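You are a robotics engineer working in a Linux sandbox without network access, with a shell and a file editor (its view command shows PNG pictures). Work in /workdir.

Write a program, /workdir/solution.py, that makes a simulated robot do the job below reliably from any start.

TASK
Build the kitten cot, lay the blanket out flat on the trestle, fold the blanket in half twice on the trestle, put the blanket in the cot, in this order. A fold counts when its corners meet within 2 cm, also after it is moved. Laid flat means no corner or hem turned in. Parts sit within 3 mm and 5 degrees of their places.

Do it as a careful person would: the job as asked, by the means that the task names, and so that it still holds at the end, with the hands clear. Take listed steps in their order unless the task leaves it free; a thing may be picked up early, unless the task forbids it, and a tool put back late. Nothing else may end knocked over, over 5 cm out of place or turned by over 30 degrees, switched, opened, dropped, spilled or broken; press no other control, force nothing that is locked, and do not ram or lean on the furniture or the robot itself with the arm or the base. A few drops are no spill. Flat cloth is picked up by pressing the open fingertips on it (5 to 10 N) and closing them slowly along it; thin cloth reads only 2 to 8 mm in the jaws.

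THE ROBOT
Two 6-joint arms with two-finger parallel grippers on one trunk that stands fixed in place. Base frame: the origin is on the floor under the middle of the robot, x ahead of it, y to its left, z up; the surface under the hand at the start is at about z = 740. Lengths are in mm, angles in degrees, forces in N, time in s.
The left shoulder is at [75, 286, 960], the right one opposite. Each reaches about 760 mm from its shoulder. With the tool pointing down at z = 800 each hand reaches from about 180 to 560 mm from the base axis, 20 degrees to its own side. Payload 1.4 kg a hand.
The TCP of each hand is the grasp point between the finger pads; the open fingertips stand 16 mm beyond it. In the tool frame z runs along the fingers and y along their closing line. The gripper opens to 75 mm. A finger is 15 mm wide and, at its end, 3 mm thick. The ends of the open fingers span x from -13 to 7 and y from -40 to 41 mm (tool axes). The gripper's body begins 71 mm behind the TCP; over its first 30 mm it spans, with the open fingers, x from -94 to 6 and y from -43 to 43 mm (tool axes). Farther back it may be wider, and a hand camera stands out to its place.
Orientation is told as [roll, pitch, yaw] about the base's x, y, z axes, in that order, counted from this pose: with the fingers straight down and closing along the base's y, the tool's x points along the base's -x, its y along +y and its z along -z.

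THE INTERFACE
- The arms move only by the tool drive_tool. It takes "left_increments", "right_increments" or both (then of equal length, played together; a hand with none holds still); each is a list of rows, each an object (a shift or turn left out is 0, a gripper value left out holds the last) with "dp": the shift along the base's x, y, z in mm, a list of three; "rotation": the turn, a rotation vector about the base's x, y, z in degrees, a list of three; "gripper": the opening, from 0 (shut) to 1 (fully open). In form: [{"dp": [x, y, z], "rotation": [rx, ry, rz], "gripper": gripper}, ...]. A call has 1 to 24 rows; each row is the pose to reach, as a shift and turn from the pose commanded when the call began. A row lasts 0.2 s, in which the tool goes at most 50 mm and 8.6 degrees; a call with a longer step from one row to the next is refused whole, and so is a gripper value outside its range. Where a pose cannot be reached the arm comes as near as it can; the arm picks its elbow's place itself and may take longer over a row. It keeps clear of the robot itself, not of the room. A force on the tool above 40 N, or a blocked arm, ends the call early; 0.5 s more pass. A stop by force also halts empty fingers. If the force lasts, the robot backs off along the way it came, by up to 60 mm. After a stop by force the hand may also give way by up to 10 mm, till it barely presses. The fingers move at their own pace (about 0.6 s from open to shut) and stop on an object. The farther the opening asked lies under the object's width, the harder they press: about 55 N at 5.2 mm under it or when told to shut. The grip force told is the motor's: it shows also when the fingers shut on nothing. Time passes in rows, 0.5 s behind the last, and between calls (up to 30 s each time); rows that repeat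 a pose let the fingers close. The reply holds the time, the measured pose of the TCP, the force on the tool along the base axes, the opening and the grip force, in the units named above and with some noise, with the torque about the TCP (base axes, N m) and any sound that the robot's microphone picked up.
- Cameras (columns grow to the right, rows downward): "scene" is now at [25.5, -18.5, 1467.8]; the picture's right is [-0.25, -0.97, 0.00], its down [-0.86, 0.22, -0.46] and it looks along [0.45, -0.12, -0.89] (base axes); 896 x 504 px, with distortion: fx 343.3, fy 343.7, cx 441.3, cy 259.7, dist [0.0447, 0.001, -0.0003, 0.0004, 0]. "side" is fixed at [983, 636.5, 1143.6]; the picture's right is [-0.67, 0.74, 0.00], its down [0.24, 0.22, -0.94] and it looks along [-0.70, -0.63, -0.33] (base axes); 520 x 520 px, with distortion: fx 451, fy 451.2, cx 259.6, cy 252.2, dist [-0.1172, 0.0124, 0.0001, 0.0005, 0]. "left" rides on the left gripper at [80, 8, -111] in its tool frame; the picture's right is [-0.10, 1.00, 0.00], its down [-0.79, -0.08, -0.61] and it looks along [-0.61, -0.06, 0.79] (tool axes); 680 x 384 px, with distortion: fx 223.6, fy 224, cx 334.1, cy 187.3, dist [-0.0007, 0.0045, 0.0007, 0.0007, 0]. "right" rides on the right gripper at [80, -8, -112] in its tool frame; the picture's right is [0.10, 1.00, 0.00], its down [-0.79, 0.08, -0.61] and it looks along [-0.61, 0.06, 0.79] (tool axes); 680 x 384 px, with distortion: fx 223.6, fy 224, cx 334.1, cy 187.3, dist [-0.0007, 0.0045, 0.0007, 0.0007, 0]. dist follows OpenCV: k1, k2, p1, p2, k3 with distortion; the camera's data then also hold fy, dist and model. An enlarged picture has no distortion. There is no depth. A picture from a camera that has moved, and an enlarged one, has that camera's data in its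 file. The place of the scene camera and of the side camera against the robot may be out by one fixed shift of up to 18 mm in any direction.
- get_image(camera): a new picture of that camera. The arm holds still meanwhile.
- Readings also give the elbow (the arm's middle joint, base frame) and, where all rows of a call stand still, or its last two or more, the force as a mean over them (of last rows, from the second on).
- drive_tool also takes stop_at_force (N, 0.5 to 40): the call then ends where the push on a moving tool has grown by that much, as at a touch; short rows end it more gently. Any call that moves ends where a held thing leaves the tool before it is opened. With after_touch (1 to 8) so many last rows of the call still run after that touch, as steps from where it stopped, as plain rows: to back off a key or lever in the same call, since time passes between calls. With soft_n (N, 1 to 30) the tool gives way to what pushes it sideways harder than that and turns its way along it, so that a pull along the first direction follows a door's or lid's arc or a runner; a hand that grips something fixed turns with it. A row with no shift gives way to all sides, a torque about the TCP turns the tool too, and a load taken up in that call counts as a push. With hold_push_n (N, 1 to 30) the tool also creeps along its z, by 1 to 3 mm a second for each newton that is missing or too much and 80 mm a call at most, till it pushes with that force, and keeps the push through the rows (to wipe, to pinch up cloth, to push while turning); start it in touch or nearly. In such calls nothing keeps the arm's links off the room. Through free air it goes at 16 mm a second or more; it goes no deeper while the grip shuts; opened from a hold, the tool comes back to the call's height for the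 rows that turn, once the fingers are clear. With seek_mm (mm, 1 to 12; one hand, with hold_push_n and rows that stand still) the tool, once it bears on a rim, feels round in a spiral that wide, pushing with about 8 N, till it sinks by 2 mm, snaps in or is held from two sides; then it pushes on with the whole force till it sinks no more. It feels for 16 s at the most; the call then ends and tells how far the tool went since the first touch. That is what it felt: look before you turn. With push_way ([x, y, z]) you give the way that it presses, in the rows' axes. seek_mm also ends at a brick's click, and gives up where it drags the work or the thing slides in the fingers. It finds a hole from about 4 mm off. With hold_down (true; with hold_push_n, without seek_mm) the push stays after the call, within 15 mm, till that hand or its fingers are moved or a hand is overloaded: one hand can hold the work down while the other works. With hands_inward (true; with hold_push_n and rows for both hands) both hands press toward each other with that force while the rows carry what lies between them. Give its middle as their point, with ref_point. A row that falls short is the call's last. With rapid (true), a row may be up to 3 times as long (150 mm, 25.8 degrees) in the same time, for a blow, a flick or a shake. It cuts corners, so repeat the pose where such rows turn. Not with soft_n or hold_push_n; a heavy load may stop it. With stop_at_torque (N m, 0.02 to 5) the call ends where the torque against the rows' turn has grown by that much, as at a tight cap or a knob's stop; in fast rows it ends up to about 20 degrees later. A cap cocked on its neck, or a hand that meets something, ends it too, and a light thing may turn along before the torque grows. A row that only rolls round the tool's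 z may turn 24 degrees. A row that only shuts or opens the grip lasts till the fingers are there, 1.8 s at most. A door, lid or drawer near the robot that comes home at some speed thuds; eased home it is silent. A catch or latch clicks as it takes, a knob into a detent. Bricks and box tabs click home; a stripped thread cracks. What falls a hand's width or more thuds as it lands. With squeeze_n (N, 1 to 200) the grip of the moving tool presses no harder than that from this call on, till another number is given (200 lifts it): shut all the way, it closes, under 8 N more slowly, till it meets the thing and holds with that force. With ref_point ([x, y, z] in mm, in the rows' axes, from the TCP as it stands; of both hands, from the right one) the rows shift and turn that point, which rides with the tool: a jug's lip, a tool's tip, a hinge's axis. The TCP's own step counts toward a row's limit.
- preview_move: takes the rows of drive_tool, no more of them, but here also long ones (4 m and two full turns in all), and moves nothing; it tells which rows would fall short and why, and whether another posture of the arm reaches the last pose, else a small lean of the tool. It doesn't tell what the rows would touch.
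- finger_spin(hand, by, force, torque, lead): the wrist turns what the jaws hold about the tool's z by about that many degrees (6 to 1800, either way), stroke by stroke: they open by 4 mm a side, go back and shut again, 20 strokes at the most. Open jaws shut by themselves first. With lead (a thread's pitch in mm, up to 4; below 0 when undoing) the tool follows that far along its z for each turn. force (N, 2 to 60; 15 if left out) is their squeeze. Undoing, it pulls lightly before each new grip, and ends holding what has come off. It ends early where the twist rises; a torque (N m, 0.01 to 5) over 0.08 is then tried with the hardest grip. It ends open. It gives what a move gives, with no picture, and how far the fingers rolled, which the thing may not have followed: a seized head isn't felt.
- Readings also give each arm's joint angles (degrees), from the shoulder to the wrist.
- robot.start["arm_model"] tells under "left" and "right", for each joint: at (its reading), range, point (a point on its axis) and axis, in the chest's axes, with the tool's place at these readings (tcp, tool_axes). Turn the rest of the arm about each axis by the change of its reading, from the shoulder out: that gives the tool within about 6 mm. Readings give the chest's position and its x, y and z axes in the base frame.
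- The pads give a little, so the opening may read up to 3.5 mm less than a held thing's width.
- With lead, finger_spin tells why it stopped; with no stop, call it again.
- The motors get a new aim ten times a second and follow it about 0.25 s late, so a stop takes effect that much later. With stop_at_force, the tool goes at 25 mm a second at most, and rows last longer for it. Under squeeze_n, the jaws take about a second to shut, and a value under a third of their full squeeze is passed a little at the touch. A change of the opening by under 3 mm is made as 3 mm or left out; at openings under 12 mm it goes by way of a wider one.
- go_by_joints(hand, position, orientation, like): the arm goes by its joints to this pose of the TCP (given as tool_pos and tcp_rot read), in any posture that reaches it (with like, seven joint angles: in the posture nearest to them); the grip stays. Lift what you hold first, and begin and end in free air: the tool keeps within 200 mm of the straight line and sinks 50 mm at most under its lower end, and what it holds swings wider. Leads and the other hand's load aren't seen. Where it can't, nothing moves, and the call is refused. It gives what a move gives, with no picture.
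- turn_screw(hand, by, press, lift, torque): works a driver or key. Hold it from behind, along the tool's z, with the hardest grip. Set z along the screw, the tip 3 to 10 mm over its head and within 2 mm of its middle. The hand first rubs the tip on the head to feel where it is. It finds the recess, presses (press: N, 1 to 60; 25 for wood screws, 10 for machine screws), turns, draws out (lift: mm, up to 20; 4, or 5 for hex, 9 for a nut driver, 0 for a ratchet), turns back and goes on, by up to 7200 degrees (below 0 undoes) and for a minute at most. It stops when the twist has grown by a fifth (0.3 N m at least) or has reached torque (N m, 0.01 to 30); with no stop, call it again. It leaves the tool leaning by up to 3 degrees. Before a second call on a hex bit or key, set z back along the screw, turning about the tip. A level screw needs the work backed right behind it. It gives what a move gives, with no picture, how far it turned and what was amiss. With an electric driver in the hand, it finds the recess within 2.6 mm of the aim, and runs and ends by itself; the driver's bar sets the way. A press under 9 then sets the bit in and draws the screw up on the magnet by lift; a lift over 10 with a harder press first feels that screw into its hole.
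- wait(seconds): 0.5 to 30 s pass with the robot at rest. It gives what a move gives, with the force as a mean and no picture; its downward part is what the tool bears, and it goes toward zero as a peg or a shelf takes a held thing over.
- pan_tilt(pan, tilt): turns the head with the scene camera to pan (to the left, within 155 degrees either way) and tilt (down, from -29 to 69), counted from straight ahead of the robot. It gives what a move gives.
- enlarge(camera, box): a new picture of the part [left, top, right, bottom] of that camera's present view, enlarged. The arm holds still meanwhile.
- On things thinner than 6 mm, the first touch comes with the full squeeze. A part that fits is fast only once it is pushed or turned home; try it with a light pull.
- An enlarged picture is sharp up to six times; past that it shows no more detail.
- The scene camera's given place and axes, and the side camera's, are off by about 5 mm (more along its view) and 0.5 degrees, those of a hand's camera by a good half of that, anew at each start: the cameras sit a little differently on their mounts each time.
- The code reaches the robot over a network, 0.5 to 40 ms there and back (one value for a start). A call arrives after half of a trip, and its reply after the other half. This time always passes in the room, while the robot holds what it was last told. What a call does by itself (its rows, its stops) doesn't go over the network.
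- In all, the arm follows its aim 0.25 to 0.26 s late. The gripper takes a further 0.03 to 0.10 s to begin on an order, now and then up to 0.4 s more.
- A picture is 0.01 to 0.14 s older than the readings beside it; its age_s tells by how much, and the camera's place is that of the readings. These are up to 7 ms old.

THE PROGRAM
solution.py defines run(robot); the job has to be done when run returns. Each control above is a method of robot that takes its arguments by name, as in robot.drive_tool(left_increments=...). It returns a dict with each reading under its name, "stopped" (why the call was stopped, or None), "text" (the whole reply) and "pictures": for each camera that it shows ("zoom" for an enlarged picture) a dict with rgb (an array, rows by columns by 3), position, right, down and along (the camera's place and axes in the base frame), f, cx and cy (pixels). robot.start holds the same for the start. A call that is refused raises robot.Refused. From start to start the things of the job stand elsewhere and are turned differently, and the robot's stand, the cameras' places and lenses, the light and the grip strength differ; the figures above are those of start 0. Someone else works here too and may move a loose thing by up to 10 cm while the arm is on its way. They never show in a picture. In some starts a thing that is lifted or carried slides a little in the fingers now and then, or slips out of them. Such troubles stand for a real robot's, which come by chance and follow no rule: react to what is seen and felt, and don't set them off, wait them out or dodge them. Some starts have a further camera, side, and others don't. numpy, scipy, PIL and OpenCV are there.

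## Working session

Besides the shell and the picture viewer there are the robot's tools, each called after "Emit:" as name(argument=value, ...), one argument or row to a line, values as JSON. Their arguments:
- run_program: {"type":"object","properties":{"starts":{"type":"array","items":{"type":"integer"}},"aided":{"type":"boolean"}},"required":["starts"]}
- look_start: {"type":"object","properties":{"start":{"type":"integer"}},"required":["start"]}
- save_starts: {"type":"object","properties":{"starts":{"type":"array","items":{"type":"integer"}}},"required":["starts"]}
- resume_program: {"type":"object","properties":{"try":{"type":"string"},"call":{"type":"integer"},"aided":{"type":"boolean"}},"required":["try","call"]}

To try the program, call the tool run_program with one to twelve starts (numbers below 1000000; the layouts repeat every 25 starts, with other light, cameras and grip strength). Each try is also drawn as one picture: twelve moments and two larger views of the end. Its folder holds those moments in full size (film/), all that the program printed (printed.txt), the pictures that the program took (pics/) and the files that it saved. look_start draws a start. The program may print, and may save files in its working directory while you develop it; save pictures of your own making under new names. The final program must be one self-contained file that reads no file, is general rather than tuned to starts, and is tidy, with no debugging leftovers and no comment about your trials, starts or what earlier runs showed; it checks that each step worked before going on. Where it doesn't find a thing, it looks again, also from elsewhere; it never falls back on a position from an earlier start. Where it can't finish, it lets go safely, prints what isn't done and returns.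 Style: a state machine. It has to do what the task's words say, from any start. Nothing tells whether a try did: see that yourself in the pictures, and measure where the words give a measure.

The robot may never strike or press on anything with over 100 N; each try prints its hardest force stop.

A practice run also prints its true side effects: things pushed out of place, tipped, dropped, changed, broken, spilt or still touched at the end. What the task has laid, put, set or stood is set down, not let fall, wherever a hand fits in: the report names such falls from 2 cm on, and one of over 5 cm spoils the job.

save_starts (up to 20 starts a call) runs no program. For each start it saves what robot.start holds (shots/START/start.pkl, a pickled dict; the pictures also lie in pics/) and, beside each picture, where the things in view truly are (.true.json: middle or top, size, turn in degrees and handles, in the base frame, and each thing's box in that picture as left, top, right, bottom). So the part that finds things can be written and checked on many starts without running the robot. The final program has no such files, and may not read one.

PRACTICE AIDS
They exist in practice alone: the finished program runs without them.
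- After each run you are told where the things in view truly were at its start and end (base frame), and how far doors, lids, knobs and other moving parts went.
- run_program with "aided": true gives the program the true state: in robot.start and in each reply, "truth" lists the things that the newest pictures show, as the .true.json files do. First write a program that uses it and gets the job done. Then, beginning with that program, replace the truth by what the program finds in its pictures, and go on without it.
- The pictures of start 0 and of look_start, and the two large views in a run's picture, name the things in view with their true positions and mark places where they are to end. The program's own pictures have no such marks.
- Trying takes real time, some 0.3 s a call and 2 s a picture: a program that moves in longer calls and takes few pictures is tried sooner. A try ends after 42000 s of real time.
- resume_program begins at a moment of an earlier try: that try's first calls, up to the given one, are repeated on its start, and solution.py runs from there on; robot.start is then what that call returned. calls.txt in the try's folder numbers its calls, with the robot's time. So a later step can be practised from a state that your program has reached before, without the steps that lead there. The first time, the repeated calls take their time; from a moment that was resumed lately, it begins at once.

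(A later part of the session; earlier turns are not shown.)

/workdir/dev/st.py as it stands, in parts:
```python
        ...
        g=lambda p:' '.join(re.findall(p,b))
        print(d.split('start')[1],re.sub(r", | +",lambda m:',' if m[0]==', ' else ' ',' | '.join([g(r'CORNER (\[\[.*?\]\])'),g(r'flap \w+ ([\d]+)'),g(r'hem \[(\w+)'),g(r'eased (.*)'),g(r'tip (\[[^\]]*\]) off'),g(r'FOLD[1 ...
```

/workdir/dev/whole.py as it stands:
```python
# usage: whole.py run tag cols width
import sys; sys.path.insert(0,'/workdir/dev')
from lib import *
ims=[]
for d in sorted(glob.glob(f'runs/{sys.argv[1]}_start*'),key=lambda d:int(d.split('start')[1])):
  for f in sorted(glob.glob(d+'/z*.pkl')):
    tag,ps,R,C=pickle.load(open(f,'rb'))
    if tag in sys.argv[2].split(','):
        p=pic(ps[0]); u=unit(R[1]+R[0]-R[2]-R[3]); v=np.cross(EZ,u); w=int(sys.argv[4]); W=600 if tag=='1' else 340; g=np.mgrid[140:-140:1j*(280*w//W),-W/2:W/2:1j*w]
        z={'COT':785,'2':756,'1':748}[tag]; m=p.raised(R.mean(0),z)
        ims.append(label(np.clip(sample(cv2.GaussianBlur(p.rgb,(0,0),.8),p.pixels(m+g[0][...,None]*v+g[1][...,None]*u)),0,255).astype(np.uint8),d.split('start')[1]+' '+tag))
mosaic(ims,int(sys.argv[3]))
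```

View /tmp/m.png

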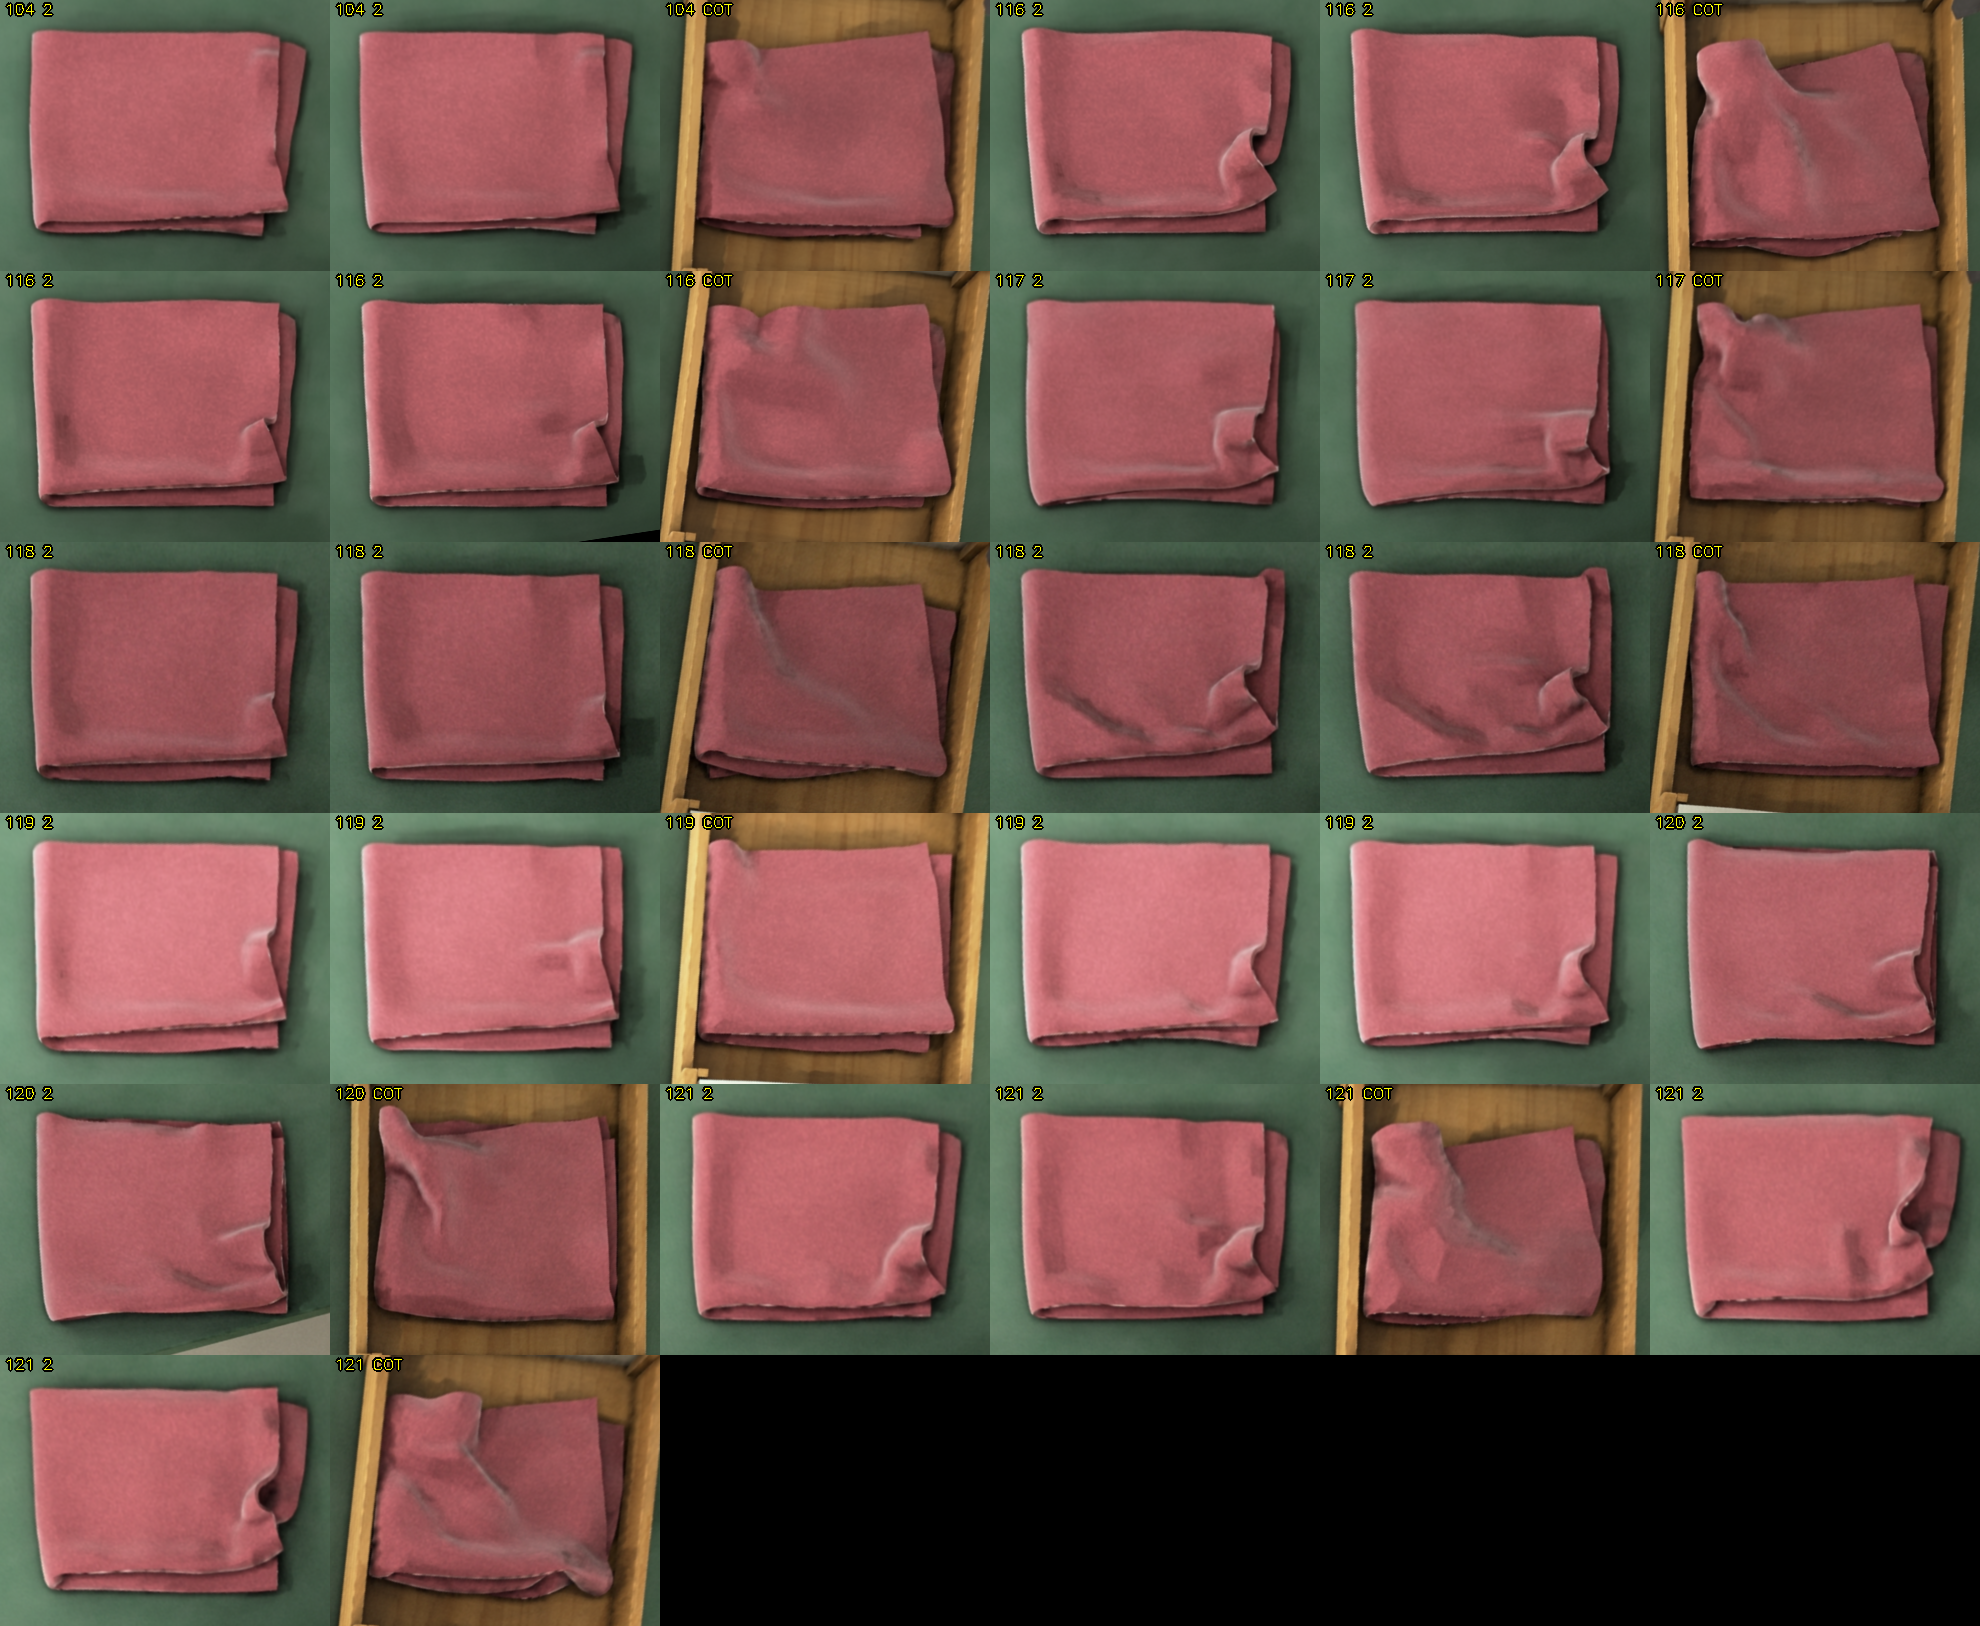

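```bash
cd /workdir && rm -f /tmp/m.png; python3 dev/whole.py 121 1 3 600; for r in 098 121; do grep -h "^Q = " runs/${r}_start1*/src.txt | head -1 | cut -c1-170; for d in runs/${r}_start*; do grep -h "^FOLD[012]" $d/log.txt | awk '/^FOLD0/{z=$2" "$3" "$4" "$5} /^FOLD1/{a=$0} /^FOLD2/{if(a)print z,a,$0; a=""}' | sed 's/FOLD[12]//g; s/, /,/g'; done; done
```

```text
Q = dict(lead={1: (-13, -16, 0), -1: (-3, -16, 0)}, lead2={1: (-4, -6, 0), -1: (-6, -9, 0)}, s1l=(15, 45), s1r=(15, 45), s2l=(15, 45), s2r=(15, 45), wall=122, tilt=10, in
[396 517 395 509]  [207 535 198 510] A [20,-2,9] B [13,-10,36]  [200 270 204 252] [13,-2,11] [-4,2,28] [1,-14,26] max 17
[393 515 392 511]  [182 524 190 525] A [17,4,17] B [1,3,10]  [205 272 211 252] [0,4,9] [9,10,13] [-8,-19,20] max 33
[396 520 387 511]  [196 539 199 520] A [22,-2,11] B [11,-11,25]  [201 268 210 257] [7,-7,22] [-6,7,27] [-10,-17,44] max 25
[393 518 387 506]  [190 530 191 520] A [23,-2,25] B [9,6,13]  [203 280 213 257] [7,5,6] [15,12,11] [-8,-7,23] max 30
[396 519 396 515]  [196 533 197 520] A [14,-2,11] B [10,-10,3]  [197 266 211 258] [8,-8,5] [5,-3,18] [-8,-20,32] max 21
[388 517 379 523]  [196 531 198 519] A [20,-9,14] B [9,-6,7]  [206 268 208 255] [6,-7,8] [8,-10,13] [-6,-14,38] max 15
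[392 518 380 521]  [196 536 196 520] A [26,-12,9] B [12,-21,11]  [196 262 226 258] [8,-21,8] [5,-9,26] [1,-21,42] max 22
[392 517 400 512]  [194 529 198 519] A [20,-7,9] B [15,-12,11]  [204 267 211 260] [6,-15,12] [-3,-3,17] [-9,-13,34] max 16
[394 518 398 520]  [195 523 200 518] A [24,-11,9] B [8,-8,14]  [203 268 213 258] [4,-6,8] [-12,-3,24] [-13,-12,27] max 18
[391 516 399 511]  [194 531 199 521] A [18,-5,9] B [13,-18,24]  [200 277 207 253] [10,-12,9] [12,9,15] [-2,-6,27] max 21
[394 518 387 514]  [197 525 198 518] A [17,-2,9] B [16,-6,9]  [213 263 211 257] [13,-6,9] [11,5,21] [8,-10,32] max 15
[386 519 397 515]  [199 529 201 515] A [14,-3,18] B [7,-1,24]  [211 262 212 259] [5,4,15] [3,10,21] [-7,-3,25] max 16
[397 518 388 516]  [195 535 186 522] A [23,4,18] B [8,-7,14]  [212 271 209 251] [7,-5,12] [10,3,18] [1,-26,21] max 30
[394 513 379 510]  [195 535 196 519] A [23,-19,20] B [6,-12,20]  [200 262 213 252] [7,-10,13] [3,-12,17] [-4,-14,36] max 14
Q = dict(deep=37, lead={1: (-15, -5, 0), -1: (4, -5, 0)}, lead2={1: (7, 3, 0), -1: (-3, -5, 0)}, inset=18, splay=45, nod=30, narrow=0, short=26, drag=20, low=22, aside=3,
[394 523 379 518]  [203 514 201 521] A [14,-2,17] B [3,2,9]  [214 293 214 257] [5,5,8] [36,14,3] [8,17,19] max 39
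[389 513 388 504]  [196 516 199 519] A [8,-9,9] B [7,1,9]  [210 284 212 234] [5,1,9] [30,-4,5] [12,-6,23] max 30
[397 516 394 514]  [199 522 198 523] A [14,-11,24] B [2,2,9]  [214 281 215 253] [1,1,9] [24,-2,3] [7,4,22] max 24
[394 519 396 517]  [196 528 198 520] A [16,-13,18] B [8,-7,8]  [212 264 214 258] [4,-9,9] [5,-1,15] [2,0,27] max 9
[390 516 381 518]  [198 521 197 523] A [10,-7,16] B [3,7,8]  [214 282 218 258] [2,6,8] [22,6,8] [2,16,20] max 23
[393 518 387 512]  [201 527 199 520] A [10,-8,9] B [5,0,16]  [208 278 218 248] [3,2,9] [14,4,30] [-6,-1,31] max 20
[392 520 393 517]  [199 518 198 525] A [7,-4,9] B [-2,-2,22]  [211 277 218 254] [1,4,9] [19,12,18] [-1,14,21] max 21
[386 516 395 517]  [207 521 198 521] A [5,-7,9] B [0,17,12]  [214 281 218 256] [0,19,3] [27,17,8] [5,20,24] max 31
[397 519 395 520]  [190 521 198 521] A [12,-14,9] B [-4,1,19]  [202 260 213 252] [-4,0,18] [0,-16,16] [-8,-3,23] max 16
[395 517 394 517]  [197 523 199 524] A [8,-9,16] B [-3,10,10]  [206 283 215 258] [-2,11,9] [27,0,3] [5,2,26] max 30
[384 516 396 519]  [205 521 198 524] A [7,-10,10] B [0,0,23]  [215 296 211 230] [-1,5,9] [34,3,4] [6,10,24] max 34
```

View /tmp/m.png

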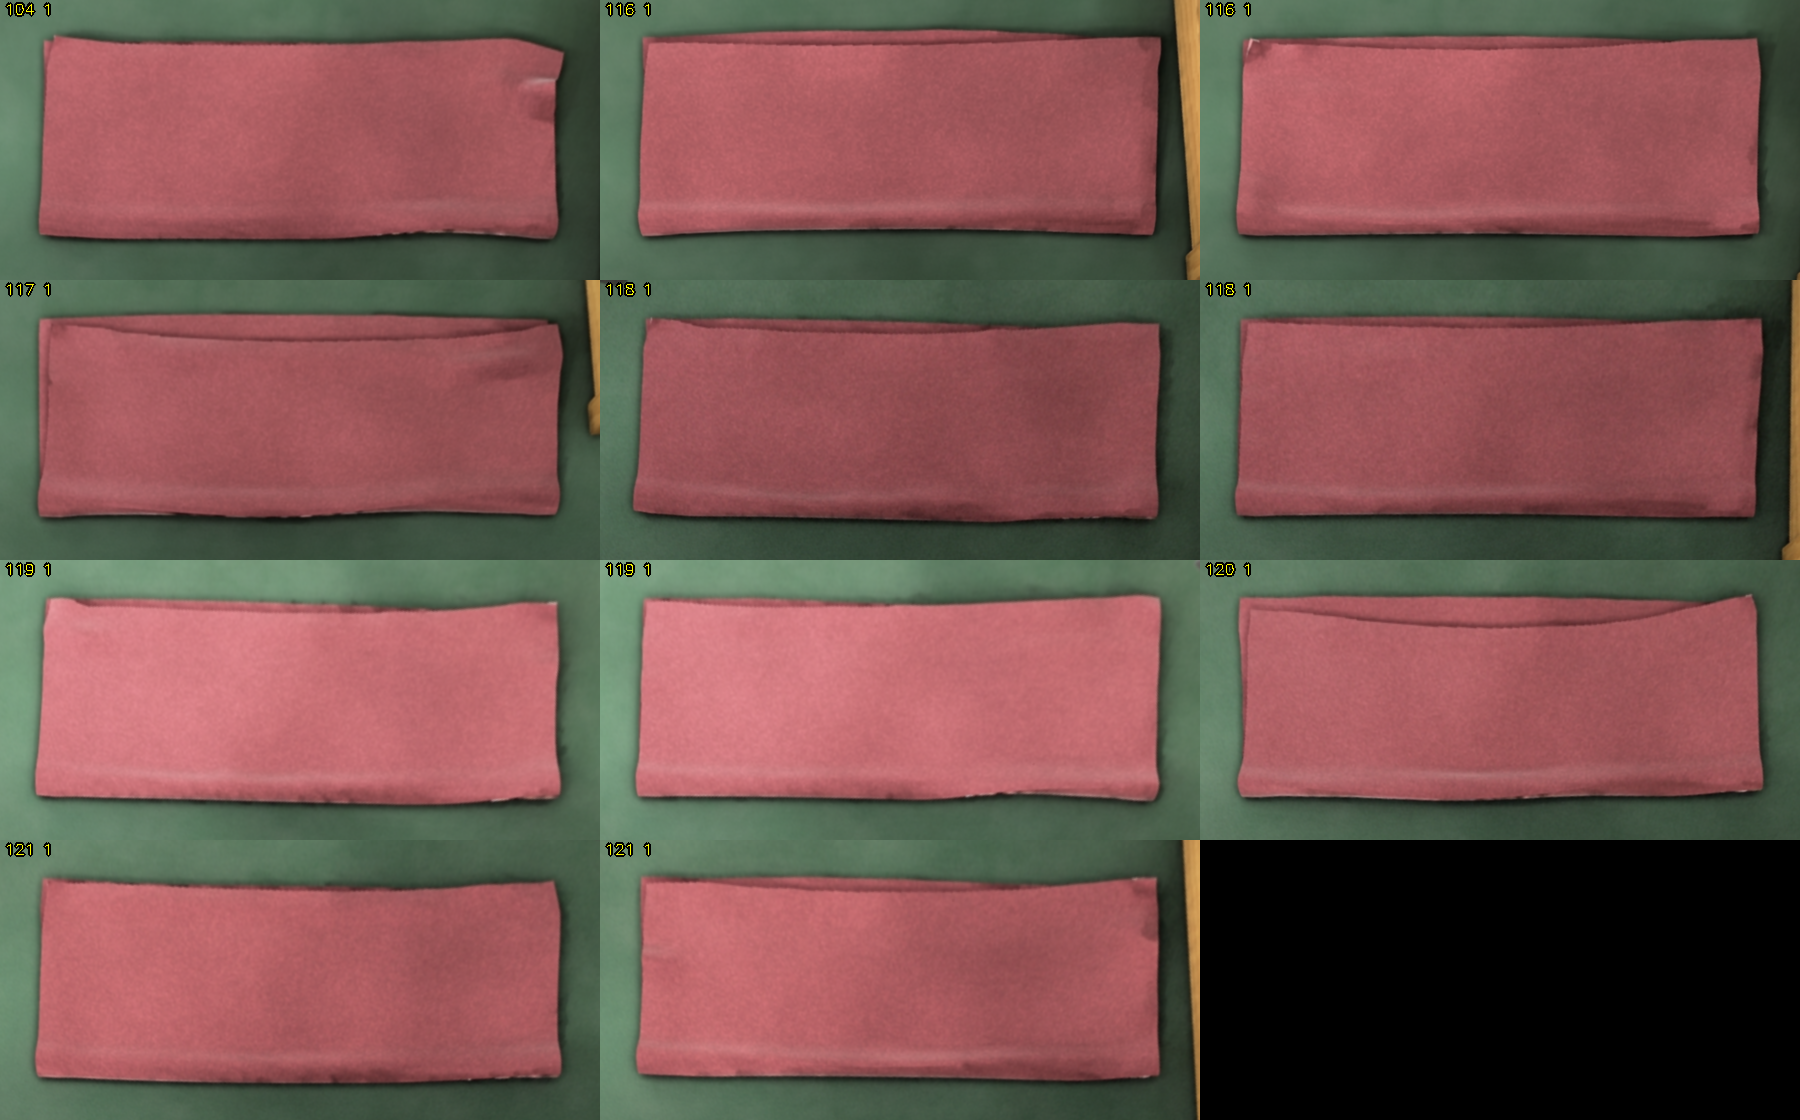

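```bash
cd /workdir && cat dev/whole.py; rm -f /tmp/m.png; python3 dev/whole.py 098 1 4 480; for d in runs/098_start*; do grep -h "^FOLD[012]" $d/log.txt | awk -v d=${d#*start} '/^FOLD1/{if(a)print d,"none"; a=$0} /^FOLD2/{if(a){gsub(/[][,]/," "); print d,"K",$6+$9-$12}; a=""}' ; done | tr '\n' ';'; cat dev/st3.py; python3 dev/st3.py 121 2
```

```text
# usage: whole.py run tag cols width
import sys; sys.path.insert(0,'/workdir/dev')
from lib import *
ims=[]
for d in sorted(glob.glob(f'runs/{sys.argv[1]}_start*'),key=lambda d:int(d.split('start')[1])):
  for f in sorted(glob.glob(d+'/z*.pkl')):
    tag,ps,R,C=pickle.load(open(f,'rb'))
    if tag in sys.argv[2].split(','):
        p=pic(ps[0]); u=unit(R[1]+R[0]-R[2]-R[3]); v=np.cross(EZ,u); w=int(sys.argv[4]); W=600 if tag=='1' else 340; g=np.mgrid[140:-140:1j*(280*w//W),-W/2:W/2:1j*w]
        z={'COT':785,'2':756,'1':748}[tag]; m=p.raised(R.mean(0),z)
        ims.append(label(np.clip(sample(cv2.GaussianBlur(p.rgb,(0,0),.8),p.pixels(m+g[0][...,None]*v+g[1][...,None]*u)),0,255).astype(np.uint8),d.split('start')[1]+' '+tag))
mosaic(ims,int(sys.argv[3]))
1 K 8;10 K 17;11 K 11;12 K 30;12 K 21;13 K 20;14 K 12;15 K 12;15 K 5;2 K 24;5 K 16;7 K 15;7 K 16;9 K 14;# aim errors of a fold: silhouette corner (truth) minus estimate, before the fold and at the aim; motion after the aim
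import sys; sys.path.insert(0,'/workdir/dev')
from lib import *
i=lambda v:str(np.round(v[:2]).astype(int).tolist()).replace(' ','')
L=int(sys.argv[2]); rows=[]
for d in sorted(glob.glob(f'runs/{sys.argv[1]}_start*')):
    num=lambda f:int(re.search(r'/[szo](\d+)\.',f)[1]); Qs=eval(re.search(r'\nQ = (.*)',open(d+'/src.txt').read())[1])
    for f in sorted(glob.glob(d+'/s[0-9]*.pkl'),key=num):
        p,C,fo,tips,_=pickle.load(open(f,'rb'))
        if fo.layers!=L: continue
        zs=sorted(glob.glob(d+'/z*.pkl'),key=num); z0=pickle.load(open([z for z in zs if num(z)<num(f) or L==1][-1],'rb')); nz=[z for z in zs if num(z)>num(f)]
        c=job_at(d,num(f)-1).cloth; C=C[c.ids]; A=turn(EZ,fo.way)
        Ca=np.array(pickle.load(open(max((o for o in glob.glob(d+'/o[0-9]*.pkl') if num(o)<num(f)),key=num),'rb'))[2]['own_corners'],float)[c.ids]-c.off
        out=[d.split('start')[1]]; row=[]
        for h in HANDS:
            sd=fo.sides[h]
            if L==2 and sd<0: continue
            ks=[0,1] if L==2 else [2] if sd>0 else [1]; k=ks[-1]; e=fo.ends[h]-A@Qs['lead' if L==1 else 'lead2'][sd]
            v=[(((z0[3]-c.off)[ks]-z0[2][k])@A).max(0),((Ca[ks]-e)@A).max(0),(C[k]-Ca[k])@A]
            if nz: z=pickle.load(open(nz[0],'rb')); v.append((z[3][k]-c.off-C[k])@A)
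            out+=[h[0]]+[n+' '+i(x) for n,x in zip(('first','aim','descent','release'),v)]; row+=[x[:2] for x in v[:3]]
        print(*out); rows.append(np.ravel(row))
print(np.mean(rows,0),np.std(rows,0))
104 l first [2,-18] aim [2,-18] descent [4,2] release [-2,-1]
116 l first [1,-1] aim [1,-1] descent [5,9] release [7,0]
116 l first [-6,-4] aim [-4,-4] descent [2,4] release [3,-1]
117 l first [-7,1] aim [-6,-1] descent [-1,-1] release [10,-5]
118 l first [-7,-8] aim [-5,-8] descent [5,4] release [1,2]
118 l first [-11,-9] aim [-11,-9] descent [10,7] release [7,-1]
119 l first [-8,-15] aim [-7,-14] descent [9,-2] release [1,-2]
119 l first [-6,-11] aim [-5,-9] descent [3,2] release [2,-2]
120 l first [-4,-1] aim [-2,-1] descent [10,1] release [7,-5]
121 l first [-8,-8] aim [-6,-9] descent [2,5] release [9,-1]
121 l first [-10,-16] aim [-7,-13] descent [3,3] release [6,-1]
[-5.9 -8.4 -4.5 -8.   4.7  3. ] [3.9 6.2 3.6 5.5 3.4 3. ]
```

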